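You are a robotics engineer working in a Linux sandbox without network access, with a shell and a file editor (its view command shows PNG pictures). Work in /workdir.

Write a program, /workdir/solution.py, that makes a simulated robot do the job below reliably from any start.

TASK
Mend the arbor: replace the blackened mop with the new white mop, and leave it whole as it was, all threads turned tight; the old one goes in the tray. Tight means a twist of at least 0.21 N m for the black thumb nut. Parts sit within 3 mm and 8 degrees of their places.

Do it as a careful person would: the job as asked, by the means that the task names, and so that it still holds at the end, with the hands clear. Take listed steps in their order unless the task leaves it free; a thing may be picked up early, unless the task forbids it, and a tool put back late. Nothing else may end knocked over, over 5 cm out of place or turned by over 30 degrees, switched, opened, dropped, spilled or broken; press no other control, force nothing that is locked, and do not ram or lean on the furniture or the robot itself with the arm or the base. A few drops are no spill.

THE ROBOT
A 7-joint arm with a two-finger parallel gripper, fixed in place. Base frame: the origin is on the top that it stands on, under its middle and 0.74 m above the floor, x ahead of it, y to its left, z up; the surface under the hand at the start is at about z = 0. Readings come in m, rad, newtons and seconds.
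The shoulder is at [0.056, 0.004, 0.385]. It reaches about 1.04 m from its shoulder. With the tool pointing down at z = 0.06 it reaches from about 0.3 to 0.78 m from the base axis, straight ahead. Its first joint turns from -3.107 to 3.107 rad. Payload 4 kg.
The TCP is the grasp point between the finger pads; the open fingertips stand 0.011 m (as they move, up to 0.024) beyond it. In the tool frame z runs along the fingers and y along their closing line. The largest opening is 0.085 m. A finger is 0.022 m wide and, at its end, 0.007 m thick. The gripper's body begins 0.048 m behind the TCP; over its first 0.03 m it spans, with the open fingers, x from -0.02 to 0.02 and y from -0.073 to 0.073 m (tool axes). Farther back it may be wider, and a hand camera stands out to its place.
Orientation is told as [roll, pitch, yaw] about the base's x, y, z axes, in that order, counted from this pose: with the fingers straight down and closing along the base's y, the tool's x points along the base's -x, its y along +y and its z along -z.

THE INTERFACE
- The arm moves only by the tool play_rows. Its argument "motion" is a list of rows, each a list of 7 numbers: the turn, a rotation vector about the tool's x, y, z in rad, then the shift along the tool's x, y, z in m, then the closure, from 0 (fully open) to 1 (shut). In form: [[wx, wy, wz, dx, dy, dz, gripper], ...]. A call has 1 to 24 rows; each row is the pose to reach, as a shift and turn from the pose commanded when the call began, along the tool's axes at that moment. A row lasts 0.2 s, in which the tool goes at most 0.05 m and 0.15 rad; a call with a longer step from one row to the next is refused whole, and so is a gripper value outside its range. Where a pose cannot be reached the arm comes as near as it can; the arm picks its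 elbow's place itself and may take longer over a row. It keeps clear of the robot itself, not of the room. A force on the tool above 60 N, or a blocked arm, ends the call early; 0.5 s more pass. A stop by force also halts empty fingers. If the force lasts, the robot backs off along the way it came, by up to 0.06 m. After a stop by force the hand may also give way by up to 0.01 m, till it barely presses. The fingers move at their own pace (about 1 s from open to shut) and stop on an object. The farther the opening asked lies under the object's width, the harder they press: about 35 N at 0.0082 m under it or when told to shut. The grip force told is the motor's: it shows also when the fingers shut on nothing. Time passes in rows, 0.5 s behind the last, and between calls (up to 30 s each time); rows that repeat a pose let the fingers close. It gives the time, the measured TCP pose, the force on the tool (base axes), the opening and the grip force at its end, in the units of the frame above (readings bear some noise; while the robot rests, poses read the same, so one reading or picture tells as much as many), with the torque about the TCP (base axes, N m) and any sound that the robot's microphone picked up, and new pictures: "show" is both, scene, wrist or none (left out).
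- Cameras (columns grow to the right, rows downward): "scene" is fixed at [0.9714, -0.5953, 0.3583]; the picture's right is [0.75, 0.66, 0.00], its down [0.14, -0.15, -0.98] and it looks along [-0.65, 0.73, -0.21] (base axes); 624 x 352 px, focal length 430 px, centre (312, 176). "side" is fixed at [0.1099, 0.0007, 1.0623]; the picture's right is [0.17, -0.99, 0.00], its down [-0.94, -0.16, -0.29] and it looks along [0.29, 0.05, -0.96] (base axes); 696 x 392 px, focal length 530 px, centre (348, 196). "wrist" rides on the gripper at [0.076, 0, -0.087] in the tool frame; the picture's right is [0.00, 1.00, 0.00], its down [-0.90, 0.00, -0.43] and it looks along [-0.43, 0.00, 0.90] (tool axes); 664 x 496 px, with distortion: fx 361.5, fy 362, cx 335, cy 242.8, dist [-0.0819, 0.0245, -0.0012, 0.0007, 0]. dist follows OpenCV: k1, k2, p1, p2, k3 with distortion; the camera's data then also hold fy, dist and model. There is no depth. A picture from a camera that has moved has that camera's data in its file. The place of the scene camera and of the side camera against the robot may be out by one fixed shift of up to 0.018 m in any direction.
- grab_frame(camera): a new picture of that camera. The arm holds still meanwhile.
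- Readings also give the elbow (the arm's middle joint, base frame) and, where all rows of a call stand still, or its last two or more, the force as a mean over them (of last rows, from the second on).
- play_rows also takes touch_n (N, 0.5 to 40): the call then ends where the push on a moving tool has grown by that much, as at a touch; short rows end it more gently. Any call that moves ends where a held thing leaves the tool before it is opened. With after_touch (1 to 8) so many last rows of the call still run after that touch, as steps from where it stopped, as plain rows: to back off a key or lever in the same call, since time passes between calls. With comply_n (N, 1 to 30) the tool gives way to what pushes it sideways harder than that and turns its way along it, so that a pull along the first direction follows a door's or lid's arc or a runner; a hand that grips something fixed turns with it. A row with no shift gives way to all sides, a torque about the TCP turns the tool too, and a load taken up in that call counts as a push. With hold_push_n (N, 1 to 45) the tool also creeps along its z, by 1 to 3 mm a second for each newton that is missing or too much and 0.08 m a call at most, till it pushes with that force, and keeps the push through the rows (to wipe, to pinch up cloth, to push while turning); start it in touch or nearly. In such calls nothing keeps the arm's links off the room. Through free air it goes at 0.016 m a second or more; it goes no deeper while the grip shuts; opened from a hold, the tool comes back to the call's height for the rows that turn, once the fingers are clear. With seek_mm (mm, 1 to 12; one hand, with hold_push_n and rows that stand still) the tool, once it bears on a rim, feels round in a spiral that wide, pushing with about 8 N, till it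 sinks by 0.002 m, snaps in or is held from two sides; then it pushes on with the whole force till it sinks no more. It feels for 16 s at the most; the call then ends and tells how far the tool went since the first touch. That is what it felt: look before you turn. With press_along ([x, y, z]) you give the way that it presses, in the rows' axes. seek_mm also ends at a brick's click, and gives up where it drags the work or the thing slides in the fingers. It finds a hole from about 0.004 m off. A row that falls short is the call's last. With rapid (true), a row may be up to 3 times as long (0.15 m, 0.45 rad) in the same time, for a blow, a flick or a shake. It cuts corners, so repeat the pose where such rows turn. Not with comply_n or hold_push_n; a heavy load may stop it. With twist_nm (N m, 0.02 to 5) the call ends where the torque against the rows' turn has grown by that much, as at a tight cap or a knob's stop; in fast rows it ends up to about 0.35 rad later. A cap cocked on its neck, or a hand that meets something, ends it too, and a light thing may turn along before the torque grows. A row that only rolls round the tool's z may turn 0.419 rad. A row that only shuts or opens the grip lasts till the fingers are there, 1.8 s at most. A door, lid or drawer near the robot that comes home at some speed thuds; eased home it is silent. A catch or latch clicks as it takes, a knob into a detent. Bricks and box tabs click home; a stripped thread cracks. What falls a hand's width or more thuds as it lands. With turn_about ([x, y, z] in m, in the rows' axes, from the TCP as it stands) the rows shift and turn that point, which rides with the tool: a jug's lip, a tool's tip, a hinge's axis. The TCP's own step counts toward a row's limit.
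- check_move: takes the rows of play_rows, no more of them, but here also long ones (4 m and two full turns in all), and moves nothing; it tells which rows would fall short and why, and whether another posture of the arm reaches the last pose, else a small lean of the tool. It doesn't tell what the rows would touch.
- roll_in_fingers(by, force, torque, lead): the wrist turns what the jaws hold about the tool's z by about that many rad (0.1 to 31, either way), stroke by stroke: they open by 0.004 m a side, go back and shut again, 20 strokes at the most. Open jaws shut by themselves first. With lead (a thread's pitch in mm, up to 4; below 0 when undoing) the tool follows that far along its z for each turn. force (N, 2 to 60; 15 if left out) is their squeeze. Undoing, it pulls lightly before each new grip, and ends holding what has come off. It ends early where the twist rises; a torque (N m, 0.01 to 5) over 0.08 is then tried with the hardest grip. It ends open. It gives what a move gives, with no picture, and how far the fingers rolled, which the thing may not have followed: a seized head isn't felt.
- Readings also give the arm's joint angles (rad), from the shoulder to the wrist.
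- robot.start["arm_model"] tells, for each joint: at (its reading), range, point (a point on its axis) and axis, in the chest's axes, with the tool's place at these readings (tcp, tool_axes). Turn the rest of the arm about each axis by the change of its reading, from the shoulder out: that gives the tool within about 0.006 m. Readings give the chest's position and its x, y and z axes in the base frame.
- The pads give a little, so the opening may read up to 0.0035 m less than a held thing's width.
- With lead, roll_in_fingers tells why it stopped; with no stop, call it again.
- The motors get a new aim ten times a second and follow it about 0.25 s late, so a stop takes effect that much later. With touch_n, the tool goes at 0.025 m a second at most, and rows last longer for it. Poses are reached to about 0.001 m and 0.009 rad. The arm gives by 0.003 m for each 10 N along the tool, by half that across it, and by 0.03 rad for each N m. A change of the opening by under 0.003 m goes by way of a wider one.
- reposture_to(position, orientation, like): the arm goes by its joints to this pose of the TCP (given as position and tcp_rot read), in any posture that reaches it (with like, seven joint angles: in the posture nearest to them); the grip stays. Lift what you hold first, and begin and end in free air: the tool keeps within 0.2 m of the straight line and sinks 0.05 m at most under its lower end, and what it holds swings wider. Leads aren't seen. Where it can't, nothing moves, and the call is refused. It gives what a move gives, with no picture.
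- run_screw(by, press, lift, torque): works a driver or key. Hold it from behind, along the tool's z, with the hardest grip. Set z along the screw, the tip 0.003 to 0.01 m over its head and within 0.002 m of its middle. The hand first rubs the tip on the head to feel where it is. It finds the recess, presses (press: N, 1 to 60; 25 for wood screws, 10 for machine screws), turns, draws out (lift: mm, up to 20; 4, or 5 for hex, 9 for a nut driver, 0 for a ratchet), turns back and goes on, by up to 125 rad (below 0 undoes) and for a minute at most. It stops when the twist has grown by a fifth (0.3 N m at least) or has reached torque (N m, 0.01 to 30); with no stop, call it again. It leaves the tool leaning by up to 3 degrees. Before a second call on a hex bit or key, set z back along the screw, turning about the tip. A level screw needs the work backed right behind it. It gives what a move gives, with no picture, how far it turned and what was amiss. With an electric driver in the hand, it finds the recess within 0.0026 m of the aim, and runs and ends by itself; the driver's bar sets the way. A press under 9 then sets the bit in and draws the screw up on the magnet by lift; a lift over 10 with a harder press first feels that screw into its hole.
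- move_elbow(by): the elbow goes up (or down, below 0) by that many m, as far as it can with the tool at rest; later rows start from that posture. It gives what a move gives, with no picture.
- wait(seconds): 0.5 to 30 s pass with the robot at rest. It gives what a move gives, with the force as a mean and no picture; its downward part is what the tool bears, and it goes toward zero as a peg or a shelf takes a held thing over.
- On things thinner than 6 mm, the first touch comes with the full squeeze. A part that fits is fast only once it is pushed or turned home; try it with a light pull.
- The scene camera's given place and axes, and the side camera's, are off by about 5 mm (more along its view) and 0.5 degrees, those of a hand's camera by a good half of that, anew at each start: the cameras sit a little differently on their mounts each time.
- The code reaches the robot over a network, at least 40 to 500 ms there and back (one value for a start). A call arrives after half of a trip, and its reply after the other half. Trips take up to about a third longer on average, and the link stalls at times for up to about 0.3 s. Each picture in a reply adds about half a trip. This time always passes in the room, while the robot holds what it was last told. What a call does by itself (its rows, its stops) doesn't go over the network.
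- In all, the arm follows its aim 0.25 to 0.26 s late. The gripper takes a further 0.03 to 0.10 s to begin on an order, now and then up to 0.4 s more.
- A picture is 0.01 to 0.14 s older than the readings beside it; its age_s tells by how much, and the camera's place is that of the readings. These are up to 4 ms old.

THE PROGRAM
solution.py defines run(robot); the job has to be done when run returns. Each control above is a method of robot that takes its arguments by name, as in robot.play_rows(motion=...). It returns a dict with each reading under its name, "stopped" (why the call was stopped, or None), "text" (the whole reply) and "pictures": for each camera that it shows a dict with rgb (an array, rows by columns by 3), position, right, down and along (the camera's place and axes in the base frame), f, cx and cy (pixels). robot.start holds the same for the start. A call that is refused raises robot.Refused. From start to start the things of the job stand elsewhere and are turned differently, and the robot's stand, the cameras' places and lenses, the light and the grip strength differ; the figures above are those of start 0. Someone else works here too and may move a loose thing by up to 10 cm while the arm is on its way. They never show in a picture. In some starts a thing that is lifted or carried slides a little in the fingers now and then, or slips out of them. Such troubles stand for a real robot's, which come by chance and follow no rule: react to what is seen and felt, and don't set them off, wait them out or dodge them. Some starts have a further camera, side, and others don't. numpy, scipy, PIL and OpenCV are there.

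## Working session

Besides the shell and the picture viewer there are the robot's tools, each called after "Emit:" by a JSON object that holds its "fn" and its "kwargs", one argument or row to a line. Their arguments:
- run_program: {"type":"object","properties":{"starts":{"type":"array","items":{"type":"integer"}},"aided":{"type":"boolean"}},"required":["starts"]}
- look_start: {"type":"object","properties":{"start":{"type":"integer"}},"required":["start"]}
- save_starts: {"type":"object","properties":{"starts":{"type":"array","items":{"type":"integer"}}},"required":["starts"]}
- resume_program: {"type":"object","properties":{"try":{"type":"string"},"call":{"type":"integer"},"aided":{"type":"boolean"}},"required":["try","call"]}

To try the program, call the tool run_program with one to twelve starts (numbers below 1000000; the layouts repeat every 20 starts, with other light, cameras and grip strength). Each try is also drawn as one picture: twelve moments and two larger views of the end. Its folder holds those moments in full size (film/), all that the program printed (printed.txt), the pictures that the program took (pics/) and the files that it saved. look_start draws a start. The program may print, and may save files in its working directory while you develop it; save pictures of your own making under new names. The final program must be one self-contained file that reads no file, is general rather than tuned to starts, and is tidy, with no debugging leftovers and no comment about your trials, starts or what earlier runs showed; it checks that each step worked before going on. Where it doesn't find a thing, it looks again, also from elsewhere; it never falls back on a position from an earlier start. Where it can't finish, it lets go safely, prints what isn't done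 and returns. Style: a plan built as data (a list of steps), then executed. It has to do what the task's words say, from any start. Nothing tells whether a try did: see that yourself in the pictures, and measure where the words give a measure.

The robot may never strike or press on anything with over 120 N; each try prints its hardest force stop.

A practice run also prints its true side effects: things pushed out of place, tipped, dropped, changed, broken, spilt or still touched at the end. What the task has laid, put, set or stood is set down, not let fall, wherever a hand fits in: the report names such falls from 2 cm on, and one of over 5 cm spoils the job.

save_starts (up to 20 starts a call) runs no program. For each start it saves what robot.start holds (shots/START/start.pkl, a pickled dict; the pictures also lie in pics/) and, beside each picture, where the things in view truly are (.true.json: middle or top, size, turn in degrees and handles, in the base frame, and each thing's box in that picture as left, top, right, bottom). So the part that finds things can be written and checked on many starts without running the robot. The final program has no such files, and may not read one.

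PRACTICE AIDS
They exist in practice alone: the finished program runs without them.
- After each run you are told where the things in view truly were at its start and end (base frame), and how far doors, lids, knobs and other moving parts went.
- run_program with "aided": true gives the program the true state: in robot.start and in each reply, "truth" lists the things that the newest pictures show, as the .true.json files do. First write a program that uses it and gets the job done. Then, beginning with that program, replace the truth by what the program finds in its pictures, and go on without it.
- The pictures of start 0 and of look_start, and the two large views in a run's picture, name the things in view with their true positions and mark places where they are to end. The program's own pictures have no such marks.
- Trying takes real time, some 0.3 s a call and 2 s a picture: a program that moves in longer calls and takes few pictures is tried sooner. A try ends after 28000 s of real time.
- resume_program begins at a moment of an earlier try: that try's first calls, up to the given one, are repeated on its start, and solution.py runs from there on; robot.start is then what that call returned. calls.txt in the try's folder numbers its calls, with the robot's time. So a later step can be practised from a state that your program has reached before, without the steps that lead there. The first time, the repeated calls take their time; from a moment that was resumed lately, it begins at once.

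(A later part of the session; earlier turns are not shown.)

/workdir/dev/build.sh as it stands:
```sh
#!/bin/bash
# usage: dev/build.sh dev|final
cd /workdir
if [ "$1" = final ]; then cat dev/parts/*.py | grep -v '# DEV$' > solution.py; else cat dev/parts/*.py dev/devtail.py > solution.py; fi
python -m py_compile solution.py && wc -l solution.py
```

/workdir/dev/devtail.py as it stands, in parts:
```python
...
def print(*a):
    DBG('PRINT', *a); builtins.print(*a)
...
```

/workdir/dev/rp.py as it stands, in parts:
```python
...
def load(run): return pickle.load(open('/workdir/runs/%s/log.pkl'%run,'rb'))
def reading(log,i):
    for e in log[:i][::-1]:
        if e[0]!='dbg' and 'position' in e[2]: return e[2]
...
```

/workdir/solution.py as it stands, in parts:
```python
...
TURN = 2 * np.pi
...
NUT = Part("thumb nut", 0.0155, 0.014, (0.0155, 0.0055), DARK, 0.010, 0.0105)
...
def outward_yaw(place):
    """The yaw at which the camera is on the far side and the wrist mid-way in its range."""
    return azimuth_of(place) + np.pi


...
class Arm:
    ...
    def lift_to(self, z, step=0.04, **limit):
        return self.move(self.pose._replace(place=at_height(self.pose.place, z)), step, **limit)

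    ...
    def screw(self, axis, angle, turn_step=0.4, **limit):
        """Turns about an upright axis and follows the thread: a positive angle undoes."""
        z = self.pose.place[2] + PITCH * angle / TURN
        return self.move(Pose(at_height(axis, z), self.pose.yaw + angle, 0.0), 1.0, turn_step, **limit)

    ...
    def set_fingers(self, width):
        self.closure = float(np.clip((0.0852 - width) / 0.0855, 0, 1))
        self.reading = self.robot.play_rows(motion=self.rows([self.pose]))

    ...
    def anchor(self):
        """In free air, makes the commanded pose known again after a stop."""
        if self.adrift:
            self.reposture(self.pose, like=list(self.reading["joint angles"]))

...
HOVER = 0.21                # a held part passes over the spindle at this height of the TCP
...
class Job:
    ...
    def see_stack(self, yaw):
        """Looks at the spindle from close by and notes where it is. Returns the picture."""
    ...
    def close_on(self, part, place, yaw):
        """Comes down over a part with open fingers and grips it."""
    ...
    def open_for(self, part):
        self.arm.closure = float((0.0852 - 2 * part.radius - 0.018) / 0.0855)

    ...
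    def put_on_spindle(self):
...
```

```bash
cd /workdir && cat dev/parts/70_plan* dev/devtail.py dev/ed.py dev/tr.sh dev/rp.py dev/stats.py dev/ins.py; ls runs | tail -30
```

```text
# ---------------------------------------------------------------- the plan

PLAN = [
    ("find the things", Job.look_round),
    ("unscrew the nut", Job.unscrew),
    ("lay the nut aside", Job.carry, NUT, "table"),
    ("lay the flange aside", Job.carry, FLANGE, "table"),
    ("lay the red mop aside", Job.carry, RED_MOP, "table"),
    ("lay the spacer aside", Job.carry, SPACER, "table"),
    ("put the blackened mop in the tray", Job.carry, OLD_MOP, "tray"),
    ("put the white mop on", Job.carry, NEW_MOP, "spindle"),
    ("put the spacer back", Job.carry, SPACER, "spindle"),
    ("put the red mop back", Job.carry, RED_MOP, "spindle"),
    ("put the flange back", Job.carry, FLANGE, "spindle"),
    ("put the nut back", Job.carry, NUT, "spindle"),
    ("tighten the nut", Job.tighten),
    ("stand clear", Job.stand_clear),
]


def attempt(job, name, action, *arguments):
    """Does one step, recovering from trouble between tries. Returns whether it worked."""
    for tried in range(TRIES):
        try:
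            if tried:
                job.recover()
            action(job, *arguments)
            return True
        except (Trouble, job.arm.robot.Refused) as trouble:
            print(f"{name}: {trouble}")
    return False


def run(robot):
    job = Job(robot)
    for number, step in enumerate(PLAN):
        DBG('STEP', step[0])  # DEV
        if not attempt(job, *step):
            job.give_up()
            print("Not done: " + "; ".join(name for name, *_ in PLAN[number:]))
            return
    print("Done: the white mop is on, the nut is tight and the blackened mop is in the tray.")


# ---- dev logging
import pickle, time, builtins, traceback
LOG, LINES = [], []
def fmt(x):
    if isinstance(x, np.ndarray): return np.array2string(x, precision=4 if abs(x).max() < 1 else 2, suppress_small=True, separator=',').replace(' ', '')
    if isinstance(x, (float, np.floating)): return '%.3f' % x
    return str(x)
def DBG(*a):
    LINES.append(' '.join(fmt(x) for x in a)); LOG.append(('dbg', a))
def print(*a):
    DBG('PRINT', *a); builtins.print(*a)
class Spy:
    def __init__(s, r):
        s.r = r; s.start = r.start; s.Refused = r.Refused; s.n = 0; s.last = r.start
        LOG.append(('start', {}, r.start))
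    def __getattr__(s, name):
        def f(**kw):
            s.n += 1
            try: o = getattr(s.r, name)(**kw)
            except s.Refused as e:
                LINES.append('%d %s REFUSED %s' % (s.n, name, e)); raise
            LOG.append((name, kw, o))
            k = {a: b for a, b in kw.items() if a not in ('motion', 'like', 'position', 'orientation', 'camera')}
            if 'position' in o:
                s.last = o
                extra = [l for l in o['text'].split('\n') if 'sound' in l or 'heard' in l or 'reach' in l]
                LINES.append('%d %.1f %s%s n%d p%s y%.2f q%s F%s M%.2f w%.4f %s %s' % (s.n, o['time'], name[:4], k or '', len(kw.get('motion', [])), fmt(np.array(o['position'])), o['tcp_rot'][2], ",".join("%.1f" % q for q in o["joint angles"][4:]), o['wrist_force'], o['moment'][2], o['width'], (o['stopped'] or '')[:150], extra or ''))
            elif name == 'grab_frame':
                LINES.append('%d pic[%d] %s' % (s.n, len(LOG) - 1, ' '.join('%s%s/%s' % (t['name'].split()[-2][:3] + t['name'].split()[-1][:3], t['centre'], t['tilt']) for t in o.get('truth', []) if 'centre' in t and ' ' in t['name'] and t['name'] not in ('yellow sisal mop', 'arbor leaflet') and not (t['name'] in ('steel flange', 'brass spacer') and .045 < t['centre'][2] < .08)).replace(', ', ',')))
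            elif 'every row' not in o['text']: LINES.append('%d check %s' % (s.n, o['text'][:80].replace('\n', ' ')))
            return o
        return f
_run = run
def run(robot):
    t = time.time()
    try: _run(Spy(robot))
    except Exception: DBG('CRASH', traceback.format_exc()); raise
    finally:
        open('trace.txt', 'w').write('\n'.join(LINES) + '\n'); pickle.dump(LOG, open('log.pkl', 'wb'))
        builtins.print('real %.0f s' % (time.time() - t))
def sub(f,a,b,n=1):
    p='/workdir/dev/parts/'+f; s=open(p).read(); assert s.count(a)>=1,(f,a); assert n!=1 or s.count(a)==1,(f,a,s.count(a)); open(p,'w').write(s.replace(a,b))
#!/bin/bash
# usage: dev/tr.sh RUNDIR from-pattern nlines   (short trace; only truth of the named part)
f=/workdir/runs/$1/trace.txt
grep -n "" $f | sed -n "/$2/,\$p" | head -${3:-60} | sed -E 's/^[0-9]+://; s/stopped in row ([0-9]+): the force on the tool changed.*/TOUCH\1/; s/; the commanded pose is now the measured one/ MEAS/; s/arbblo\[[^]]*\]\/0 //' | { if [ -n "$4" ]; then python3 -c "
import sys,re
for l in sys.stdin:
    if ' pic[' in l:
        w=l.split(); l=' '.join(w[:2]+[x for x in w[2:] if re.match('$4',x)])+'\n'
    sys.stdout.write(l)"; else cat; fi; } | cut -c1-200
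import pickle, numpy as np, cv2, glob, sys
sys.path.insert(0,'/workdir/dev')
def DBG(*a):
    if VERB: print(*[np.round(x,4) if isinstance(x,(np.ndarray,float,np.floating)) else x for x in a])
VERB=True
for f in sorted(glob.glob('/workdir/dev/parts/*.py')): exec(open(f).read())
def load(run): return pickle.load(open('/workdir/runs/%s/log.pkl'%run,'rb'))
def reading(log,i):
    for e in log[:i][::-1]:
        if e[0]!='dbg' and 'position' in e[2]: return e[2]
def mount(log):
    m=np.zeros(6)
    for e in log:
        if e[0]=='dbg' and e[1][0]=='mount': m=e[1][1]/1e3
    return m
def pic(log,i): return log[i][2]['pictures']['wrist']
class FakeRobot:
    def __init__(s,r): s.start=r
def job_at(log,i):
    j=Job(FakeRobot(reading(log,i))); j.mount=mount(log); return j
def crop(log,i,box=(200,150,470,420),s=2):
    im=pic(log,i)['rgb'][box[1]:box[3],box[0]:box[2]]
    return cv2.resize(im,None,fx=s,fy=s,interpolation=cv2.INTER_CUBIC)
def mont(ims,cols=3,name='/workdir/pics/m.png'):
    h=max(i.shape[0] for i in ims); w=max(i.shape[1] for i in ims)
    rows=(len(ims)+cols-1)//cols; M=np.zeros((rows*h,cols*w,3),np.uint8)
    for k,i in enumerate(ims): M[k//cols*h:k//cols*h+i.shape[0],k%cols*w:k%cols*w+i.shape[1]]=i
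    cv2.imwrite(name,M[...,::-1])
import sys,glob,pickle,numpy as np,re
for d in sorted(glob.glob('/workdir/runs/%s_start*'%sys.argv[1]),key=lambda s:int(s.split('start')[1])):
    log=pickle.load(open(d+'/log.pkl','rb')); step=''; out=[]; fmax=(0,''); arb=None; minq=(9,''); tight=[]; seeks=[]
    for i,e in enumerate(log):
        if e[0]=='dbg':
            if e[1][0]=='STEP': step=e[1][1]
            if e[1][0]=='hold' and np.abs(e[1][2]-e[1][3]).max()>1.5: out.append('slide %s %s->%s'%(e[1][1],np.round(e[1][2],1),np.round(e[1][4],1)))
            continue
        o=e[2]
        if 'wrist_force' in o:
            f=np.linalg.norm(o['wrist_force'])
            if f>fmax[0]: fmax=(round(f,1),step[:14])
            if 'seek_mm' in e[1]: seeks.append(step[8:14])
            if 'heard' in o['text']: out.append('%s@%s'%(re.search('heard[^\n]*',o['text']).group(0),step))
            if e[1].get('twist_nm') in (.36,.3): tight.append('%.2f'%o['moment'][2])
        for t in o.get('truth',[]):
            if t['name']=='arbor block':
                c=np.array(t['centre'])
                if arb is not None and np.linalg.norm(c-arb)>.0019: out.append('arbor moved %.0f @%s'%(np.linalg.norm(c-arb)*1e3,step))
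                arb=c
    print(d.split('/')[-1],'Fmax',fmax,'seeks',seeks,'M',tight,out)
exec(open('/workdir/dev/rp.py').read())
np.set_printoptions(precision=1,suppress=True,linewidth=200,sign=' ')
for d in sorted(sum([glob.glob('/workdir/runs/%s_start*'%a) for a in sys.argv[1:]],[])):
    log=load(d.split('/')[-1])
    for i,e in enumerate(log):
        if e[0]=='dbg' and e[1][0]=='hold':
            sp=log[i-2][1][2]; off=e[1][4]/1e3
            calls=[x for x in log[i+1:i+9] if x[0]=='play_rows']
            k=[n for n,c in enumerate(calls) if 'touch_n' in c[1]][0]
            t=calls[k][2]; A=axes(t['tcp_rot'][2]); goal=sp-A@off
            s=calls[k+1]; sk='seek_mm' in s[1]
            ee=lambda r:(A.T@(np.array(r['position'])-goal))[:2]*1e3
            if sk or '-a' in sys.argv: print(d.split('start')[1],e[1][1][:6],'hover',ee(calls[k-1][2]),'touch',ee(t),'z%.1f'%(t['position'][2]*1e3),'F',np.array(t['wrist_force']),*(('seek',ee(s[2]),'z%.1f'%(s[2]['position'][2]*1e3),'%.1fs'%(s[2]['time']-t['time']),np.array(s[2]['wrist_force']),(s[2]['stopped'] or '')[:20]) if sk else ()),'dx%.1f'%(e[1][4][0]-e[1][3][0]))
009_start35
009_start36
009_start37
009_start38
009_start39
010_start18
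011_start0
012_start0
013_start0
014_start0
015_start0
016_start0
016_start3
016_start6
017_start0
017_start1
017_start2
017_start4
018_start10
018_start11
018_start12
018_start13
018_start14
018_start15
018_start16
018_start17
018_start5
018_start7
018_start8
018_start9
```

```bash
cd /workdir && for r in 018_start5 018_start8; do echo == $r; dev/tr.sh $r "STEP tighten" 60 "thunut" | grep -v "^part" | cut -c1-210; done; ls runs/018_start5; cat runs/018_start5/printed.txt
```

```text
== 018_start5
STEP tighten the nut
274 536.2 play n2 p[0.4878,0.0296,0.2796] y-3.08 q0.3,1.0,-0.3 F[0.4, -0.4, 0.0] M0.01 w0.0494  
275 541.4 play n17 p[0.5635,0.0005,0.2805] y-0.83 q0.8,1.3,1.7 F[-0.1, -0.4, 0.1] M-0.02 w0.0494  
276 542.8 play n2 p[0.5635,0.0019,0.209] y-0.83 q0.8,1.1,1.6 F[0.2, -0.7, -0.7] M-0.01 w0.0494  
277 pic[386] thunut[0.532,0.034,0.161]/0
278 545.5 play n4 p[0.5319,0.0344,0.2105] y-0.83 q0.8,1.1,1.5 F[-0.4, 0.5, -0.3] M0.01 w0.0494  
279 547.7 play{'touch_n': 8} n6 p[0.5322,0.0354,0.181] y-0.83 q0.9,1.0,1.5 F[0.6, -0.3, 1.0] M0.00 w0.0494  
280 549.2 play n1 p[0.5315,0.0345,0.1813] y-0.83 q0.9,1.0,1.5 F[-2.3, -1.3, 0.4] M-0.02 w0.0309  
281 550.3 play n1 p[0.5315,0.0344,0.1813] y-0.83 q0.9,1.0,1.5 F[-2.3, 0.6, 1.6] M-0.03 w0.0309  
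282 554.8 play{'twist_nm': 0.17} n12 p[0.5319,0.0328,0.1803] y0.95 q-0.9,1.0,-1.5 F[-1.3, -3.4, 1.3] M-0.02 w0.0309  
283 556.6 play n1 p[0.532,0.034,0.1792] y0.96 q-0.9,1.0,-1.5 F[-0.3, -0.5, 0.3] M0.01 w0.0420  
284 561.4 play n12 p[0.5326,0.0349,0.1791] y-0.83 q1.0,1.1,1.5 F[0.3, -0.2, -0.7] M0.05 w0.0420  
285 562.9 play n1 p[0.5317,0.0345,0.1787] y-0.83 q1.0,1.1,1.5 F[-2.3, -1.6, 1.5] M0.05 w0.0303  
286 567.3 play{'twist_nm': 0.17} n12 p[0.5318,0.0327,0.1778] y0.95 q-0.8,1.0,-1.6 F[-2.6, -3.8, 0.0] M0.02 w0.0303  
287 569.0 play n1 p[0.5319,0.0328,0.1779] y0.95 q-0.8,1.0,-1.6 F[0.2, -0.2, 0.1] M0.02 w0.0425  
288 573.7 play n12 p[0.5322,0.0345,0.1784] y-0.83 q0.9,1.1,1.5 F[-0.5, -0.9, 0.4] M-0.01 w0.0425  
289 575.3 play n1 p[0.5317,0.0344,0.1784] y-0.83 q0.9,1.1,1.5 F[-1.2, -0.8, 0.0] M-0.01 w0.0311  
290 579.7 play{'twist_nm': 0.17} n12 p[0.5316,0.0329,0.1773] y0.95 q-0.9,1.1,-1.4 F[-1.8, -5.6, -0.4] M0.01 w0.0311  
291 582.0 play n1 p[0.5317,0.0331,0.1774] y0.94 q-0.9,1.1,-1.5 F[-0.2, -0.1, 0.1] M0.00 w0.0420  
292 586.5 play n12 p[0.5333,0.0342,0.1767] y-0.83 q1.0,1.1,1.4 F[-1.1, -0.5, 0.0] M-0.02 w0.0420  
293 588.0 play n1 p[0.5327,0.0339,0.1768] y-0.83 q1.0,1.1,1.4 F[-1.9, -1.6, 0.6] M0.03 w0.0308  
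294 592.3 play{'twist_nm': 0.17} n12 p[0.5319,0.0335,0.1757] y0.94 q-1.0,1.2,-1.4 F[-2.0, -5.1, -0.1] M0.02 w0.0301  
295 595.0 play n1 p[0.5319,0.0336,0.1757] y0.94 q-1.0,1.2,-1.4 F[-1.1, -1.1, 0.6] M-0.02 w0.0423  
296 599.4 play n12 p[0.5328,0.0336,0.1762] y-0.82 q1.0,1.1,1.5 F[0.8, 0.7, 0.2] M0.00 w0.0423  
297 601.0 play n1 p[0.5322,0.034,0.176] y-0.82 q1.0,1.1,1.5 F[-0.6, 0.2, 0.1] M0.03 w0.0307  
298 605.3 play{'twist_nm': 0.17} n12 p[0.5322,0.0338,0.1751] y0.95 q-0.9,1.1,-1.5 F[1.6, -3.4, 0.8] M0.00 w0.0307  
299 606.7 play n1 p[0.5317,0.0353,0.1754] y0.95 q-0.9,1.1,-1.5 F[-0.1, -0.8, 0.4] M0.00 w0.0419  
300 611.3 play n12 p[0.5323,0.0342,0.175] y-0.83 q1.0,1.1,1.4 F[-0.9, 0.0, 0.3] M-0.01 w0.0419  
301 612.8 play n1 p[0.5323,0.0342,0.1752] y-0.83 q1.0,1.1,1.4 F[-0.1, 0.3, -0.3] M0.00 w0.0308  
302 617.2 play{'twist_nm': 0.17} n12 p[0.5324,0.0339,0.1741] y0.95 q-0.9,1.0,-1.5 F[-0.6, -4.6, 0.4] M0.02 w0.0308  
303 619.0 play n1 p[0.5325,0.0342,0.1741] y0.95 q-0.9,1.0,-1.5 F[-0.1, -0.3, 0.7] M0.06 w0.0420  
304 623.5 play n12 p[0.5325,0.0343,0.1734] y-0.83 q0.9,1.0,1.5 F[-0.4, 0.1, 0.2] M-0.02 w0.0420  
305 625.1 play n1 p[0.5323,0.0339,0.1738] y-0.83 q0.9,1.0,1.5 F[-1.6, -1.4, 0.1] M0.07 w0.0304  
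306 629.4 play{'twist_nm': 0.17} n12 p[0.5322,0.034,0.1728] y0.95 q-1.0,1.1,-1.4 F[-3.0, -1.0, 0.6] M0.02 w0.0304  
307 630.8 play n1 p[0.533,0.0339,0.1726] y0.95 q-1.0,1.1,-1.4 F[0.0, 0.4, -0.5] M-0.02 w0.0424  
308 635.4 play n12 p[0.5333,0.0336,0.1732] y-0.83 q0.9,1.0,1.5 F[0.6, -0.2, -0.2] M-0.03 w0.0424  
309 636.9 play n1 p[0.5326,0.0337,0.1731] y-0.83 q0.9,1.0,1.5 F[-1.8, -0.9, 0.5] M-0.02 w0.0312  
310 641.2 play{'twist_nm': 0.17} n12 p[0.5324,0.0343,0.1719] y0.95 q-1.0,1.1,-1.4 F[-0.8, -2.9, 0.0] M0.03 w0.0312  
311 643.2 play n1 p[0.5324,0.0343,0.1718] y0.96 q-1.0,1.1,-1.4 F[0.1, 0.9, 0.3] M0.00 w0.0422  
312 647.6 play n12 p[0.533,0.0348,0.1718] y-0.83 q0.9,1.0,1.5 F[0.7, 0.0, 0.6] M0.02 w0.0422  
313 649.2 play n1 p[0.5322,0.0345,0.1721] y-0.83 q0.9,1.0,1.5 F[-2.0, -1.6, 0.0] M0.00 w0.0307  
314 651.9 play{'twist_nm': 0.17} n12 p[0.5328,0.0341,0.1715] y-2.81 q0.0,0.7,0.2 F[-0.1, -1.1, -0.1] M-0.15 w0.0307 stopped in row 7: the torque grew by the amount asked MEAS 
315 657.8 play{'twist_nm': 0.36} n24 p[0.5328,0.0341,0.1714] y-3.10 q-0.0,0.7,0.0 F[1.0, -1.0, -0.5] M-0.10 w0.0300 stopped in row 11: the torque grew by the amount asked MEAS 
316 659.4 play{'twist_nm': 0.3} n8 p[0.5328,0.0341,0.1714] y-3.12 q-0.0,0.7,-0.0 F[0.5, 0.1, 0.1] M-0.14 w0.0300 stopped in row 3: the torque grew by the amount asked MEAS 
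317 660.8 play n1 p[0.5328,0.0341,0.1714] y-3.12 q-0.0,0.7,-0.0 F[-0.1, -0.5, 0.2] M0.00 w0.0457  
318 662.2 play n2 p[0.5323,0.0332,0.2098] y-3.12 q-0.0,0.8,-0.0 F[-0.1, -0.3, 0.3] M-0.01 w0.0457  
tight 0.000
319 663.6 repo n0 p[0.5329,0.0347,0.2104] y-3.12 q-0.0,0.8,-0.0 F[-0.1, -0.4, -0.3] M0.02 w0.0457  
320 665.0 play n2 p[0.4882,0.0312,0.2106] y-3.08 q-0.0,0.8,0.0 F[0.1, 0.1, -0.3] M0.01 w0.0457  
321 pic[432] thunut[0.532,0.034,0.152]/0
STEP stand clear
322 667.6 play n4 p[0.4869,0.0309,0.3505] y-3.08 q-0.0,1.2,0.0 F[-0.1, 0.6, 0.3] M0.02 w0.0457  
323 669.5 repo n0 p[0.5321,0.0346,0.4204] y-3.08 q0.1,1.4,-0.1 F[-0.2, -0.2, -0.4] M-0.02 w0.0457  
324 670.8 play n1 p[0.5319,0.0347,0.4204] y-3.08 q0.1,1.4,-0.1 F[0.2, -0.7, -0.3] M-0.02 w0.0457  
325 pic[438] thunut[0.532,0.034,0.152]/0
326 674.6 play n5 p[0.5313,0.0329,0.4197] y1.21 q-0.7,1.6,-1.4 F[-0.3, -0.3, -0.6] M-0.02 w0.0457  
327 pic[440] thunut[0.532,0.034,0.152]/0
328 680.3 play n10 p[0.532,0.0347,0.42] y-1.08 q0.6,1.6,1.5 F[-1.5, -0.8, 0.1] M0.01 w0.0457  
== 018_start8
STEP tighten the nut
277 467.9 play n2 p[0.3919,-0.1352,0.282] y2.81 q0.1,0.9,-0.0 F[0.0, 0.9, 0.0] M-0.03 w0.0493  
278 472.1 play n17 p[0.4507,-0.1935,0.2802] y-1.22 q0.4,1.0,2.0 F[0.6, 0.6, 0.0] M0.03 w0.0493  
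279 473.2 play n2 p[0.4493,-0.1932,0.2101] y-1.23 q0.4,0.8,2.0 F[0.0, 0.7, -0.4] M0.00 w0.0493  
280 pic[371] thunut[0.434,-0.151,0.161]/0
281 475.0 play n4 p[0.4329,-0.1502,0.2116] y-1.23 q0.4,0.8,1.9 F[0.2, 0.0, 0.2] M0.00 w0.0493  
282 476.8 play{'touch_n': 8} n6 p[0.4331,-0.1503,0.1817] y-1.23 q0.5,0.7,1.8 F[0.1, 0.3, 0.1] M-0.05 w0.0493  
283 479.0 play n1 p[0.4336,-0.1502,0.1822] y-1.23 q0.5,0.7,1.8 F[1.4, 0.6, 1.8] M0.00 w0.0307  
284 479.9 play n1 p[0.4336,-0.1502,0.1822] y-1.23 q0.5,0.7,1.8 F[2.8, -0.2, 2.4] M-0.01 w0.0307  
285 484.0 play{'twist_nm': 0.17} n12 p[0.433,-0.1519,0.1808] y0.56 q-0.9,1.0,-1.3 F[0.8, -0.9, 4.6] M0.00 w0.0307  
286 485.6 play n1 p[0.4329,-0.1519,0.1807] y0.56 q-0.9,1.0,-1.3 F[0.0, -1.0, -0.1] M-0.02 w0.0419  
287 489.6 play n12 p[0.4333,-0.1495,0.1791] y-1.22 q1.0,1.0,1.4 F[0.1, -0.2, -0.3] M0.03 w0.0419  
288 490.9 play n1 p[0.4334,-0.1494,0.1792] y-1.22 q1.0,1.0,1.4 F[0.5, 0.7, -0.2] M0.01 w0.0305  
289 494.8 play{'twist_nm': 0.17} n12 p[0.4323,-0.152,0.1783] y0.55 q-0.9,1.0,-1.3 F[-3.9, -2.4, 0.5] M0.04 w0.0305  
290 496.2 play n1 p[0.4325,-0.1521,0.1784] y0.55 q-0.9,1.0,-1.3 F[-0.2, -0.5, 0.3] M0.01 w0.0426  
291 500.3 play n12 p[0.4332,-0.1509,0.1781] y-1.22 q1.0,1.0,1.4 F[0.0, 0.2, -0.6] M-0.02 w0.0426  
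292 501.6 play n1 p[0.4338,-0.1503,0.1783] y-1.23 q1.0,1.0,1.4 F[2.1, 0.7, -0.2] M0.01 w0.0313  
293 505.5 play{'twist_nm': 0.17} n12 p[0.4333,-0.1517,0.1769] y0.55 q-0.8,0.9,-1.4 F[0.3, -3.6, 0.5] M-0.01 w0.0313  
294 506.6 play n1 p[0.4341,-0.1497,0.1774] y0.56 q-0.8,0.9,-1.4 F[-0.2, 0.0, -0.3] M0.01 w0.0421  
295 510.6 play n12 p[0.4334,-0.1503,0.1764] y-1.23 q1.0,1.0,1.3 F[-0.6, 0.0, -0.3] M0.01 w0.0421  
296 511.9 play n1 p[0.4333,-0.1501,0.1764] y-1.23 q1.0,1.0,1.3 F[-0.1, 0.8, 0.9] M-0.01 w0.0301  
297 515.8 play{'twist_nm': 0.17} n12 p[0.4329,-0.1518,0.1756] y0.55 q-0.8,0.8,-1.4 F[-0.3, -2.5, 0.3] M0.04 w0.0301  
298 516.9 play n1 p[0.4328,-0.1506,0.1756] y0.56 q-0.8,0.8,-1.4 F[0.7, 0.1, -1.1] M0.01 w0.0423  
299 520.9 play n12 p[0.4334,-0.1505,0.1764] y-1.22 q1.1,1.1,1.3 F[0.4, 0.3, 0.5] M0.01 w0.0423  
300 522.3 play n1 p[0.4335,-0.1497,0.1768] y-1.22 q1.1,1.1,1.3 F[2.7, 1.7, 0.2] M0.00 w0.0311  
301 526.1 play{'twist_nm': 0.17} n12 p[0.4327,-0.1517,0.1755] y0.55 q-0.9,1.0,-1.3 F[-2.2, 0.3, 4.0] M0.02 w0.0311  
302 527.6 play n1 p[0.4326,-0.1519,0.1755] y0.55 q-0.9,1.0,-1.3 F[-0.5, -0.3, 0.5] M-0.01 w0.0420  
303 531.5 play n12 p[0.4341,-0.151,0.1752] y-1.23 q0.9,0.9,1.4 F[0.1, 0.5, -0.2] M0.02 w0.0420  
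304 532.8 play n1 p[0.4339,-0.1507,0.1752] y-1.23 q0.9,0.9,1.4 F[-1.5, -0.7, 0.4] M0.05 w0.0305  
305 536.7 play{'twist_nm': 0.17} n12 p[0.4338,-0.1507,0.1743] y0.55 q-0.9,1.0,-1.3 F[2.0, -2.7, -0.4] M-0.04 w0.0304  
306 537.8 play n1 p[0.4331,-0.1498,0.1742] y0.56 q-0.9,1.0,-1.3 F[-0.1, 0.3, 0.9] M-0.02 w0.0424  
307 541.9 play n12 p[0.4342,-0.1505,0.1737] y-1.22 q1.0,1.0,1.4 F[0.2, 0.4, -0.3] M-0.01 w0.0424  
308 543.1 play n1 p[0.4338,-0.1505,0.1736] y-1.23 q1.0,1.0,1.4 F[-1.7, -1.4, 0.9] M-0.03 w0.0309  
309 547.1 play{'twist_nm': 0.17} n12 p[0.4336,-0.1513,0.1725] y0.55 q-0.9,0.9,-1.3 F[-1.9, -2.5, 0.1] M0.01 w0.0309  
310 548.2 play n1 p[0.4335,-0.1503,0.1727] y0.56 q-0.9,0.9,-1.3 F[0.3, 0.0, -0.2] M-0.03 w0.0421  
311 552.1 play n12 p[0.4339,-0.152,0.1729] y-1.22 q1.0,1.0,1.4 F[-0.2, -0.6, -0.1] M0.01 w0.0421  
312 553.4 play n1 p[0.4337,-0.1505,0.1725] y-1.22 q1.0,1.0,1.4 F[-0.5, 2.6, 0.2] M0.01 w0.0306  
313 557.4 play{'twist_nm': 0.17} n12 p[0.4336,-0.1511,0.1714] y0.55 q-0.8,0.8,-1.4 F[3.2, -0.6, 0.0] M0.04 w0.0306  
314 558.4 play n1 p[0.4325,-0.1513,0.1724] y0.56 q-0.8,0.8,-1.4 F[-1.0, 0.4, 0.4] M0.02 w0.0422  
315 562.5 play n12 p[0.4334,-0.1501,0.1707] y-1.23 q1.0,1.0,1.3 F[0.2, 0.4, -0.3] M-0.02 w0.0422  
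316 563.8 play n1 p[0.4334,-0.15,0.1707] y-1.23 q1.0,1.0,1.3 F[0.0, -0.5, 0.6] M0.03 w0.0305  
317 566.3 play{'twist_nm': 0.17} n12 p[0.4348,-0.1514,0.1702] y2.92 q0.1,0.6,0.1 F[0.0, 1.7, 0.1] M-0.08 w0.0306 stopped in row 7: the torque grew by the amount asked MEAS 
318 569.6 play{'twist_nm': 0.36} n24 p[0.4347,-0.1515,0.1701] y2.76 q0.1,0.6,-0.1 F[-0.2, 0.9, 1.0] M0.00 w0.0306 stopped in row 7: the torque grew by the amount asked MEAS 
319 570.8 play{'twist_nm': 0.3} n8 p[0.4346,-0.1515,0.1701] y2.75 q0.1,0.6,-0.1 F[-0.4, 0.5, 0.9] M-0.02 w0.0306 stopped in row 3: the torque grew by the amount asked MEAS 
320 571.9 play n1 p[0.4347,-0.1515,0.1702] y2.75 q0.1,0.6,-0.1 F[0.0, -1.0, -0.4] M0.02 w0.0453  
321 572.9 play n2 p[0.4337,-0.1505,0.2111] y2.75 q0.0,0.7,-0.0 F[-0.4, -0.4, 1.2] M-0.04 w0.0453  
tight 0.000
322 573.8 repo n0 p[0.4337,-0.1513,0.2097] y2.75 q0.1,0.7,-0.1 F[0.0, 0.2, 0.4] M0.00 w0.0453  
323 574.9 play n2 p[0.3921,-0.1371,0.2099] y2.81 q0.1,0.6,0.0 F[0.9, 0.3, 0.3] M0.00 w0.0453  
324 pic[417] thunut[0.434,-0.151,0.152]/0
STEP stand clear
325 576.8 play n4 p[0.3926,-0.1356,0.3461] y2.81 q0.0,1.1,0.0 F[0.3, -0.2, -0.2] M0.00 w0.0453  
326 578.4 repo n0 p[0.4337,-0.1507,0.4195] y2.81 q0.1,1.4,-0.0 F[-1.2, 0.3, 0.3] M-0.01 w0.0453  
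327 579.3 play n1 p[0.4337,-0.1505,0.4196] y2.81 q0.1,1.4,-0.0 F[-0.4, -0.3, 0.8] M0.01 w0.0453  
328 pic[423] thunut[0.434,-0.151,0.152]/0
329 581.8 play n5 p[0.4335,-0.1499,0.4197] y0.80 q-0.3,1.4,-1.6 F[0.4, 0.2, 0.1] M0.00 w0.0453  
330 pic[425] thunut[0.434,-0.151,0.152]/0
331 586.0 play n10 p[0.4338,-0.1511,0.4198] y-1.47 q0.7,1.6,1.4 F[0.3, 0.0, -1.2] M0.01 w0.0453  
calls.txt
film
film.png
log.pkl
pics
printed.txt
solution.py
trace.txt
put the blackened mop in the tray: the arm out of reach
put the blackened mop in the tray: the arm out of reach
put the blackened mop in the tray: the arm out of reach
put the blackened mop in the tray: the arm out of reach
Done: the white mop is on, the nut is tight and the blackened mop is in the tray.
real 875 s
```

```bash
cd /workdir && python - <<'E'
exec(open('/workdir/dev/rp.py').read())
log=load('018_start5')
st=log[0][2]
for t in st.get('truth',[]): print(t)
print()
for e in log[::-1]:
    if e[0]=='grab_frame' and any('nut' in t['name'] for t in e[2].get('truth',[])):
        for t in e[2]['truth']: print(t)
        break
E
```

```text
{'name': 'arbor block', 'centre': [0.533, 0.034, 0.083], 'size': [0.13, 0.09, 0.166], 'yaw': -68.0, 'tilt': 0, 'foot_top_z': [0.0, 0.166]}
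{'name': 'yellow sisal mop', 'centre': [0.533, 0.034, 0.062], 'size': [0.056, 0.056, 0.014], 'yaw': -68.0, 'tilt': 0, 'foot_top_z': [0.055, 0.069]}
{'name': 'white mop', 'centre': [0.694, -0.025, 0.008], 'size': [0.056, 0.056, 0.016], 'yaw': 17.0, 'tilt': 0, 'foot_top_z': [0.0, 0.016]}
{'name': 'brass spacer', 'centre': [0.533, 0.034, 0.112], 'size': [0.022, 0.021, 0.018], 'yaw': -68.0, 'tilt': 0, 'foot_top_z': [0.103, 0.121]}
{'name': 'red felt mop', 'centre': [0.533, 0.034, 0.128], 'size': [0.05, 0.05, 0.014], 'yaw': -68.0, 'tilt': 0, 'foot_top_z': [0.121, 0.135]}
{'name': 'steel flange', 'centre': [0.533, 0.034, 0.14], 'size': [0.036, 0.034, 0.01], 'yaw': -68.0, 'tilt': 0, 'foot_top_z': [0.135, 0.145]}
{'name': 'black thumb nut', 'centre': [0.533, 0.034, 0.152], 'size': [0.031, 0.031, 0.014], 'yaw': -68.0, 'tilt': 0, 'foot_top_z': [0.145, 0.159]}
{'name': 'blackened mop', 'centre': [0.533, 0.034, 0.095], 'size': [0.056, 0.056, 0.016], 'yaw': -68.0, 'tilt': 0, 'foot_top_z': [0.087, 0.103]}
{'name': 'scrap', 'top': [0.828, -0.026, 0.004], 'size': [0.104, 0.104], 'yaw': -31.0}
{'name': 'arbor leaflet', 'centre': [0.36, 0.265, 0.133], 'size': [0.42, 0.193, 0.265], 'yaw': 10.0, 'tilt': 0, 'foot_top_z': [0.0, 0.265]}

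{'name': 'arbor block', 'centre': [0.532, 0.034, 0.083], 'size': [0.13, 0.09, 0.166], 'yaw': -68.0, 'tilt': 0, 'foot_top_z': [0.0, 0.166]}
{'name': 'yellow sisal mop', 'centre': [0.532, 0.034, 0.062], 'size': [0.056, 0.056, 0.014], 'yaw': -68.0, 'tilt': 0, 'foot_top_z': [0.055, 0.069]}
{'name': 'white mop', 'centre': [0.532, 0.034, 0.095], 'size': [0.056, 0.056, 0.016], 'yaw': 21.0, 'tilt': 0, 'foot_top_z': [0.087, 0.103]}
{'name': 'brass spacer', 'centre': [0.533, 0.034, 0.112], 'size': [0.022, 0.021, 0.018], 'yaw': -71.0, 'tilt': 0, 'foot_top_z': [0.103, 0.121]}
{'name': 'red felt mop', 'centre': [0.532, 0.034, 0.128], 'size': [0.05, 0.05, 0.014], 'yaw': -73.0, 'tilt': 0, 'foot_top_z': [0.121, 0.135]}
{'name': 'steel flange', 'centre': [0.532, 0.034, 0.14], 'size': [0.036, 0.034, 0.01], 'yaw': -72.0, 'tilt': 0, 'foot_top_z': [0.135, 0.145]}
{'name': 'black thumb nut', 'centre': [0.532, 0.034, 0.152], 'size': [0.031, 0.031, 0.014], 'yaw': -43.0, 'tilt': 0, 'foot_top_z': [0.145, 0.159]}
{'name': 'blackened mop', 'centre': [0.834, -0.024, 0.012], 'size': [0.056, 0.056, 0.016], 'yaw': -73.0, 'tilt': 0, 'foot_top_z': [0.004, 0.02]}
{'name': 'scrap', 'top': [0.829, -0.026, 0.004], 'size': [0.104, 0.104], 'yaw': -31.0}
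{'name': 'arbor leaflet', 'centre': [0.36, 0.265, 0.133], 'size': [0.42, 0.193, 0.265], 'yaw': 10.0, 'tilt': 0, 'foot_top_z': [0.0, 0.265]}
```

```bash
cd /workdir && cat > dev/probe5.py <<'E'
# probe: tightness after my own tighten
def curve(job, sign, n, step):
    arm = job.arm; axis = job.bench.top
    y0 = arm.reading['tcp_rot'][2]; out = []
    for k in range(n):
        arm.screw(axis, sign * step, step / 2)
        a = arm.reading['moment'][2]
        out.append('%.0f:%.2f' % (np.degrees((arm.reading['tcp_rot'][2] - y0 + np.pi) % TURN - np.pi), a))
    print('curve', sign, ' '.join(out))
def nutyaw(job, tag):
    o = job.arm.robot.grab_frame(camera='wrist')
    t = {x['name']: x for x in o['truth']}
    print(tag, 'nut-block', (t['black thumb nut']['yaw'] - t['arbor block']['yaw'] + 180) % 360 - 180, t['black thumb nut']['centre'])
def measure(job):
    arm, bench = job.arm, job.bench
    yaw = outward_yaw(bench.top)
    job.open_for(NUT); job.see_stack(yaw); nutyaw(job, 'before')
    job.close_on(NUT, bench.top, yaw)
    curve(job, 1, 22, 0.012)
    curve(job, 1, 10, 0.07)
    arm.set_fingers(0.045); arm.lift_to(HOVER, 0.02); job.see_stack(yaw); nutyaw(job, 'after')
def turn_held(job):
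    job.arm.anchor()
def put_turned(job):
    job.choose_yaw = lambda grasp, place, without, back=0: outward_yaw(place) + 0.9
    job.put_on_spindle(); del job.choose_yaw
    nutyaw(job, 'placed')
PLAN = [PLAN[0], ('measure', measure), PLAN[1], ('put', put_turned), PLAN[-2], ('measure', measure)]
E
dev/build.sh dev && cat dev/probe5.py >> solution.py && python -m py_compile solution.py
```

```text
1137 solution.py
```

Emit:
{"fn": "run_program", "kwargs": {
  "starts": [5,8],
  "aided": true
}}

```text
start 5: the program ran to its end; ended at 437 s after 201 calls; force stops 0; side effects: none; picture: runs/019_start5/film.png
truly, at the start (base frame, m): arbor block middle [0.533, 0.034, 0.083], turned -68.0 degrees; yellow sisal mop middle [0.533, 0.034, 0.062], turned -68.0 degrees; white mop middle [0.694, -0.025, 0.008], turned 17.0 degrees; brass spacer middle [0.533, 0.034, 0.112], turned -68.0 degrees; red felt mop middle [0.533, 0.034, 0.128], turned -68.0 degrees; steel flange middle [0.533, 0.034, 0.14], turned -68.0 degrees; black thumb nut middle [0.533, 0.034, 0.152], turned -68.0 degrees; blackened mop middle [0.533, 0.034, 0.095], turned -68.0 degrees; scrap top [0.828, -0.026, 0.004], turned -31.0 degrees; arbor leaflet middle [0.36, 0.265, 0.133], turned 10.0 degrees
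truly, at the end (base frame, m): arbor block middle [0.533, 0.034, 0.083], turned -68.0 degrees; yellow sisal mop middle [0.533, 0.034, 0.062], turned -66.0 degrees; white mop middle [0.694, -0.025, 0.008], turned 17.0 degrees; brass spacer middle [0.533, 0.034, 0.112], turned -61.0 degrees; red felt mop middle [0.533, 0.034, 0.128], turned -59.0 degrees; steel flange middle [0.533, 0.034, 0.14], turned -58.0 degrees; black thumb nut middle [0.533, 0.034, 0.152], turned 104.0 degrees; blackened mop middle [0.533, 0.034, 0.095], turned -62.0 degrees; scrap top [0.828, -0.026, 0.004], turned -31.0 degrees; arbor leaflet middle [0.36, 0.265, 0.133], turned 10.0 degrees; tray middle [0.828, -0.026, 0.013], turned -31.0 degrees
before nut-block 0.0 [0.533, 0.034, 0.152]
curve 1 1:0.02 1:-0.04 2:-0.06 3:-0.12 3:-0.07 4:-0.02 5:-0.08 6:-0.06 6:-0.03 7:-0.04 8:-0.08 8:-0.03 9:-0.07 10:-0.03 10:-0.06 11:-0.10 12:-0.06 12:-0.05 13:-0.08 14:-0.11 15:0.01 15:-0.06
curve 1 4:-0.05 8:0.03 12:0.01 16:-0.02 20:-0.01 24:-0.01 28:-0.03 32:0.05 36:0.00 40:-0.03
after nut-block 52.0 [0.533, 0.034, 0.152]
placed nut-block 162.0 [0.533, 0.034, 0.161]
before nut-block 123.0 [0.532, 0.034, 0.152]
curve 1 0:-0.12 1:0.09 2:-0.08 3:-0.10 3:0.06 4:0.02 5:-0.12 5:-0.14 6:-0.08 6:-0.07 7:-0.08 8:-0.09 9:-0.05 9:-0.04 10:-0.12 11:-0.01 11:-0.06 12:-0.03 13:-0.09 13:-0.06 14:-0.07 15:-0.11
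curve 1 4:-0.12 8:-0.09 12:-0.09 16:-0.01 20:-0.03 24:-0.02 28:-0.05 32:-0.02 36:-0.04 40:-0.08
after nut-block 172.0 [0.533, 0.034, 0.152]
Done: the white mop is on, the nut is tight and the blackened mop is in the tray.
real 710 s

start 8: the program ran to its end; ended at 370 s after 203 calls; force stops 0; side effects: none; picture: runs/019_start8/film.png
truly, at the start (base frame, m): arbor block middle [0.434, -0.152, 0.083], turned -119.0 degrees; steel flange middle [0.434, -0.152, 0.05], turned -119.0 degrees; yellow sisal mop middle [0.434, -0.152, 0.062], turned -119.0 degrees; brass spacer middle [0.434, -0.152, 0.078], turned -119.0 degrees; white mop middle [0.514, -0.352, 0.008], turned 36.0 degrees; brass spacer middle [0.434, -0.152, 0.112], turned -119.0 degrees; red felt mop middle [0.434, -0.152, 0.128], turned -119.0 degrees; steel flange middle [0.434, -0.152, 0.14], turned -119.0 degrees; black thumb nut middle [0.434, -0.152, 0.152], turned -119.0 degrees; blackened mop middle [0.434, -0.152, 0.095], turned -119.0 degrees; scrap top [0.704, -0.31, 0.004], turned -68.0 degrees
truly, at the end (base frame, m): arbor block middle [0.434, -0.152, 0.083], turned -119.0 degrees; steel flange middle [0.434, -0.152, 0.05], turned -118.0 degrees; yellow sisal mop middle [0.434, -0.152, 0.062], turned -116.0 degrees; brass spacer middle [0.434, -0.152, 0.078], turned -114.0 degrees; white mop middle [0.514, -0.352, 0.008], turned 36.0 degrees; brass spacer middle [0.434, -0.151, 0.112], turned -110.0 degrees; red felt mop middle [0.434, -0.151, 0.128], turned -108.0 degrees; steel flange middle [0.434, -0.151, 0.14], turned -107.0 degrees; black thumb nut middle [0.434, -0.152, 0.152], turned 50.0 degrees; blackened mop middle [0.434, -0.152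, 0.095], turned -112.0 degrees; scrap top [0.704, -0.31, 0.004], turned -68.0 degrees; arbor leaflet middle [0.495, 0.124, 0.133], turned -43.0 degrees; tray middle [0.704, -0.31, 0.013], turned -68.0 degrees
before nut-block 0.0 [0.434, -0.152, 0.152]
curve 1 1:0.07 1:-0.01 2:-0.05 3:-0.04 3:-0.09 4:-0.02 5:-0.06 5:-0.07 6:-0.10 7:-0.05 7:-0.12 8:-0.08 9:-0.04 9:-0.01 10:-0.03 11:-0.09 11:-0.05 12:-0.03 13:-0.07 14:-0.03 14:-0.02 15:-0.03
curve 1 4:-0.05 8:-0.03 12:-0.04 16:-0.04 20:-0.04 24:-0.05 28:-0.05 32:0.00 36:-0.05 40:-0.05
after nut-block 51.0 [0.434, -0.152, 0.152]
placed nut-block 164.0 [0.434, -0.152, 0.161]
before nut-block 114.0 [0.434, -0.152, 0.152]
curve 1 0:-0.22 1:-0.18 1:-0.10 2:-0.18 3:-0.10 4:-0.05 4:-0.16 5:-0.20 6:-0.14 6:-0.07 7:-0.13 8:0.13 8:-0.09 9:-0.15 10:-0.02 10:-0.13 11:-0.20 12:-0.02 12:-0.11 13:-0.11 14:0.10 15:0.15
curve 1 3:-0.15 8:-0.10 12:-0.06 16:-0.07 20:-0.05 24:-0.10 28:-0.06 32:-0.05 36:-0.08 40:-0.04
after nut-block 169.0 [0.434, -0.152, 0.152]
Done: the white mop is on, the nut is tight and the blackened mop is in the tray.
real 638 s
```

```bash
cd /workdir
grep -B3 -A6 "held thing left" runs/01[678]_*/trace.txt | grep -v "^.*-part " | cut -c1-260 | sed -E 's/runs\///; s/\/trace.txt//' | head -70
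```

```text
016_start6-182 pic[244] arbblo[0.484,0.027,0.083]/0 whimop[0.484,0.027,0.095]/0 braspa[0.594,-0.152,0.009]/0 felmop[0.634,0.03,0.007]/0 stefla[0.404,-0.099,0.005]/0 thunut[0.514,-0.119,0.007]/0 blamop[0.855,-0.106,0.012]/0
016_start6-PRINT put the spacer back: the spacer doesn't sit square in the fingers
016_start6-183 305.3 wait{'seconds': 0.5} n0 p[0.5937,-0.1521,0.0291] y2.89 q7 -0.2 ez 0.59 F[0.5, 1.0, -0.1] M0.01 w0.0209  
016_start6:184 307.5 play{'touch_n': 25} n24 p[0.5943,-0.1521,0.0611] y2.89 q7 -0.2 ez 0.61 F[0.2, -0.7, 0.7] M0.00 w0.0096 stopped in row 8: the held thing left the tool; the commanded pose is now the measured one 
016_start6:PRINT put the spacer back: the arm stopped in row 8: the held thing left the tool; the commanded pose is now the measured one
016_start6-185 308.6 wait{'seconds': 0.5} n0 p[0.5942,-0.1521,0.0612] y2.89 q7 -0.2 ez 0.61 F[0.1, -1.5, 0.4] M0.03 w0.0096  
016_start6-186 309.6 play n1 p[0.5944,-0.152,0.0622] y2.89 q7 -0.2 ez 0.61 F[0.1, 0.8, -0.6] M0.00 w0.0219  
016_start6-187 315.0 play{'touch_n': 25} n24 p[0.5944,-0.1521,0.1809] y2.89 q7 -0.1 ez 0.67 F[0.6, -0.8, 0.6] M0.01 w0.0219  
016_start6-188 316.8 play{'touch_n': 25} n6 p[0.5937,-0.1521,0.2107] y2.89 q7 -0.1 ez 0.69 F[-0.5, -0.4, -0.3] M0.00 w0.0219  
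016_start6-189 317.6 repo n0 p[0.5938,-0.1521,0.2103] y2.89 q7 -0.1 ez 0.68 F[-0.9, -0.3, -0.4] M-0.03 w0.0219  
016_start6-190 320.6 play n8 p[0.4846,0.024,0.418] y-3.09 q7 -0.1 ez 0.79 F[0.0, 0.1, -0.2] M0.04 w0.0219  
--
017_start2-117 217.5 play{'touch_n': 8} n10 p[0.6341,0.1399,0.1312] y-2.92 q0.4,1.0,-0.3 F[0.1, 0.7, 0.2] M-0.02 w0.0396  
017_start2-118 218.9 play n1 p[0.634,0.14,0.1313] y-2.92 q0.4,1.0,-0.3 F[-1.0, 0.7, 0.7] M0.00 w0.0216  
017_start2-119 222.8 play{'touch_n': 12} n16 p[0.6336,0.1406,0.21] y-2.92 q0.4,1.1,-0.3 F[0.5, -0.6, -0.4] M-0.02 w0.0216  
017_start2:121 225.7 play n9 p[0.4092,-0.035,0.2094] y3.05 q0.3,0.7,-0.3 F[1.3, 0.3, -0.2] M-0.01 w0.0096 stopped in row 9: the held thing left the tool; the commanded pose is now the measured one ['heard: thud']
017_start2:PRINT lay the spacer aside: the arm stopped in row 9: the held thing left the tool; the commanded pose is now the measured one
017_start2-122 226.9 wait{'seconds': 0.5} n0 p[0.4101,-0.0346,0.2094] y3.05 q0.3,0.7,-0.3 F[0.0, -0.2, 0.5] M-0.01 w0.0096  
017_start2-123 227.9 play n1 p[0.4101,-0.0346,0.2094] y3.05 q0.3,0.7,-0.3 F[-0.6, -0.4, 0.5] M0.01 w0.0217  
017_start2-124 228.8 play{'touch_n': 25} n1 p[0.4098,-0.0345,0.2103] y3.05 q0.3,0.7,-0.3 F[0.0, 0.7, 0.0] M0.00 w0.0217  
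017_start2-125 230.2 play n4 p[0.4101,-0.0349,0.3493] y3.05 q0.1,1.1,-0.1 F[0.8, -0.7, -0.5] M-0.03 w0.0217  
017_start2-126 233.0 repo n0 p[0.5663,0.125,0.4195] y-2.93 q0.0,1.5,-0.0 F[0.2, -0.6, -0.8] M0.00 w0.0217  
017_start2-127 233.9 play n1 p[0.5662,0.1247,0.4198] y-2.93 q0.0,1.5,-0.0 F[-0.5, 0.3, 0.5] M-0.03 w0.0217  
--
018_start16-125 220.9 play n3 p[0.5266,-0.0214,0.0899] y3.10 q0.6,0.6,-0.5 F[-0.5, 0.6, -0.2] M0.01 w0.0209  
018_start16-126 pic[172] arbblo[0.452,0.056,0.083]/0 whimop[0.419,0.194,0.008]/0 felmop[0.537,0.176,0.007]/0 stefla[0.482,-0.089,0.005]/0 thunut[0.597,0.086,0.007]/0 blamop[0.452,0.056,0.095]/0
018_start16-127 222.5 play n3 p[0.5726,-0.0234,0.0897] y3.10 q0.6,0.7,-0.5 F[-0.7, 1.2, -0.1] M-0.01 w0.0197  
018_start16:128 223.6 play n2 p[0.5711,-0.0232,0.0765] y3.10 q0.6,0.7,-0.5 F[0.5, -0.4, -1.0] M0.03 w0.0097 stopped in row 2: the held thing left the tool; the commanded pose is now the measured one 
018_start16:PRINT lay the spacer aside: the arm stopped in row 2: the held thing left the tool; the commanded pose is now the measured one
018_start16-129 224.7 wait{'seconds': 0.5} n0 p[0.5715,-0.0234,0.0766] y3.10 q0.6,0.7,-0.5 F[0.2, 0.1, -0.9] M0.03 w0.0097  
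018_start16-130 225.8 play n1 p[0.5715,-0.0233,0.0766] y3.10 q0.6,0.7,-0.5 F[-0.5, 0.5, -0.8] M-0.04 w0.0216  
018_start16-131 231.2 play{'touch_n': 25} n24 p[0.5713,-0.0245,0.1959] y3.10 q0.5,0.9,-0.4 F[0.3, 0.6, 0.2] M-0.01 w0.0216  
018_start16-132 232.5 play{'touch_n': 25} n3 p[0.5714,-0.0243,0.2107] y3.10 q0.5,1.0,-0.4 F[-0.4, 0.0, 0.1] M0.01 w0.0216  
018_start16-133 234.1 play n4 p[0.5719,-0.0243,0.3511] y3.10 q0.4,1.3,-0.3 F[-1.0, -0.8, 0.2] M-0.02 w0.0216  
018_start16-134 235.9 repo n0 p[0.4509,0.0562,0.4205] y-3.02 q0.1,1.4,-0.1 F[0.2, 0.8, -0.3] M-0.03 w0.0216  
--
018_start8-137 240.1 play{'touch_n': 8} n4 p[0.4341,-0.1466,0.164] y1.61 q1.1,0.7,-2.6 F[0.2, 0.6, -0.8] M0.01 w0.0744  
018_start8-138 243.0 play{'touch_n': 8} n11 p[0.4348,-0.1501,0.1128] y1.61 q1.2,0.6,-2.7 F[0.9, 0.2, 1.4] M-0.01 w0.0744  
018_start8-139 244.4 play n1 p[0.4344,-0.15,0.1128] y1.60 q1.2,0.6,-2.8 F[-0.3, 0.4, -0.7] M0.03 w0.0559  
018_start8:140 247.8 play{'touch_n': 12} n20 p[0.4349,-0.1484,0.1739] y1.60 q1.1,0.7,-2.5 F[1.2, -0.3, 0.3] M-0.01 w0.0446 stopped in row 14: the held thing left the tool; the commanded pose is now the measured one 
018_start8:PRINT put the blackened mop in the tray: the arm stopped in row 14: the held thing left the tool; the commanded pose is now the measured one
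018_start8-141 249.0 wait{'seconds': 0.5} n0 p[0.435,-0.1483,0.1739] y1.60 q1.1,0.7,-2.5 F[0.6, 0.5, -0.6] M-0.02 w0.0446  
018_start8-142 250.1 play n1 p[0.435,-0.1483,0.1739] y1.60 q1.1,0.7,-2.5 F[0.7, 0.6, 0.1] M0.00 w0.0564  
018_start8-143 252.3 play{'touch_n': 25} n8 p[0.4341,-0.1483,0.2092] y1.60 q1.0,0.8,-2.4 F[-0.4, 0.4, -0.7] M-0.01 w0.0564  
018_start8-144 253.2 repo n0 p[0.4351,-0.1484,0.2101] y1.60 q1.0,0.8,-2.4 F[-1.2, 0.0, 0.0] M-0.03 w0.0564  
018_start8-145 256.0 play n10 p[0.391,-0.1366,0.2099] y2.81 q0.7,0.8,-0.7 F[-0.5, 0.1, 0.1] M0.01 w0.0743  
018_start8-146 pic[196] arbblo[0.434,-0.152,0.083]/0 whimop[0.514,-0.352,0.008]/0 braspa[0.534,-0.256,0.009]/0 felmop[0.33,-0.257,0.007]/0 stefla[0.578,-0.181,0.005]/0 thunut[0.405,-0.296,0.007]/0 blamop[0.434,-0.152,0.095]/0
```

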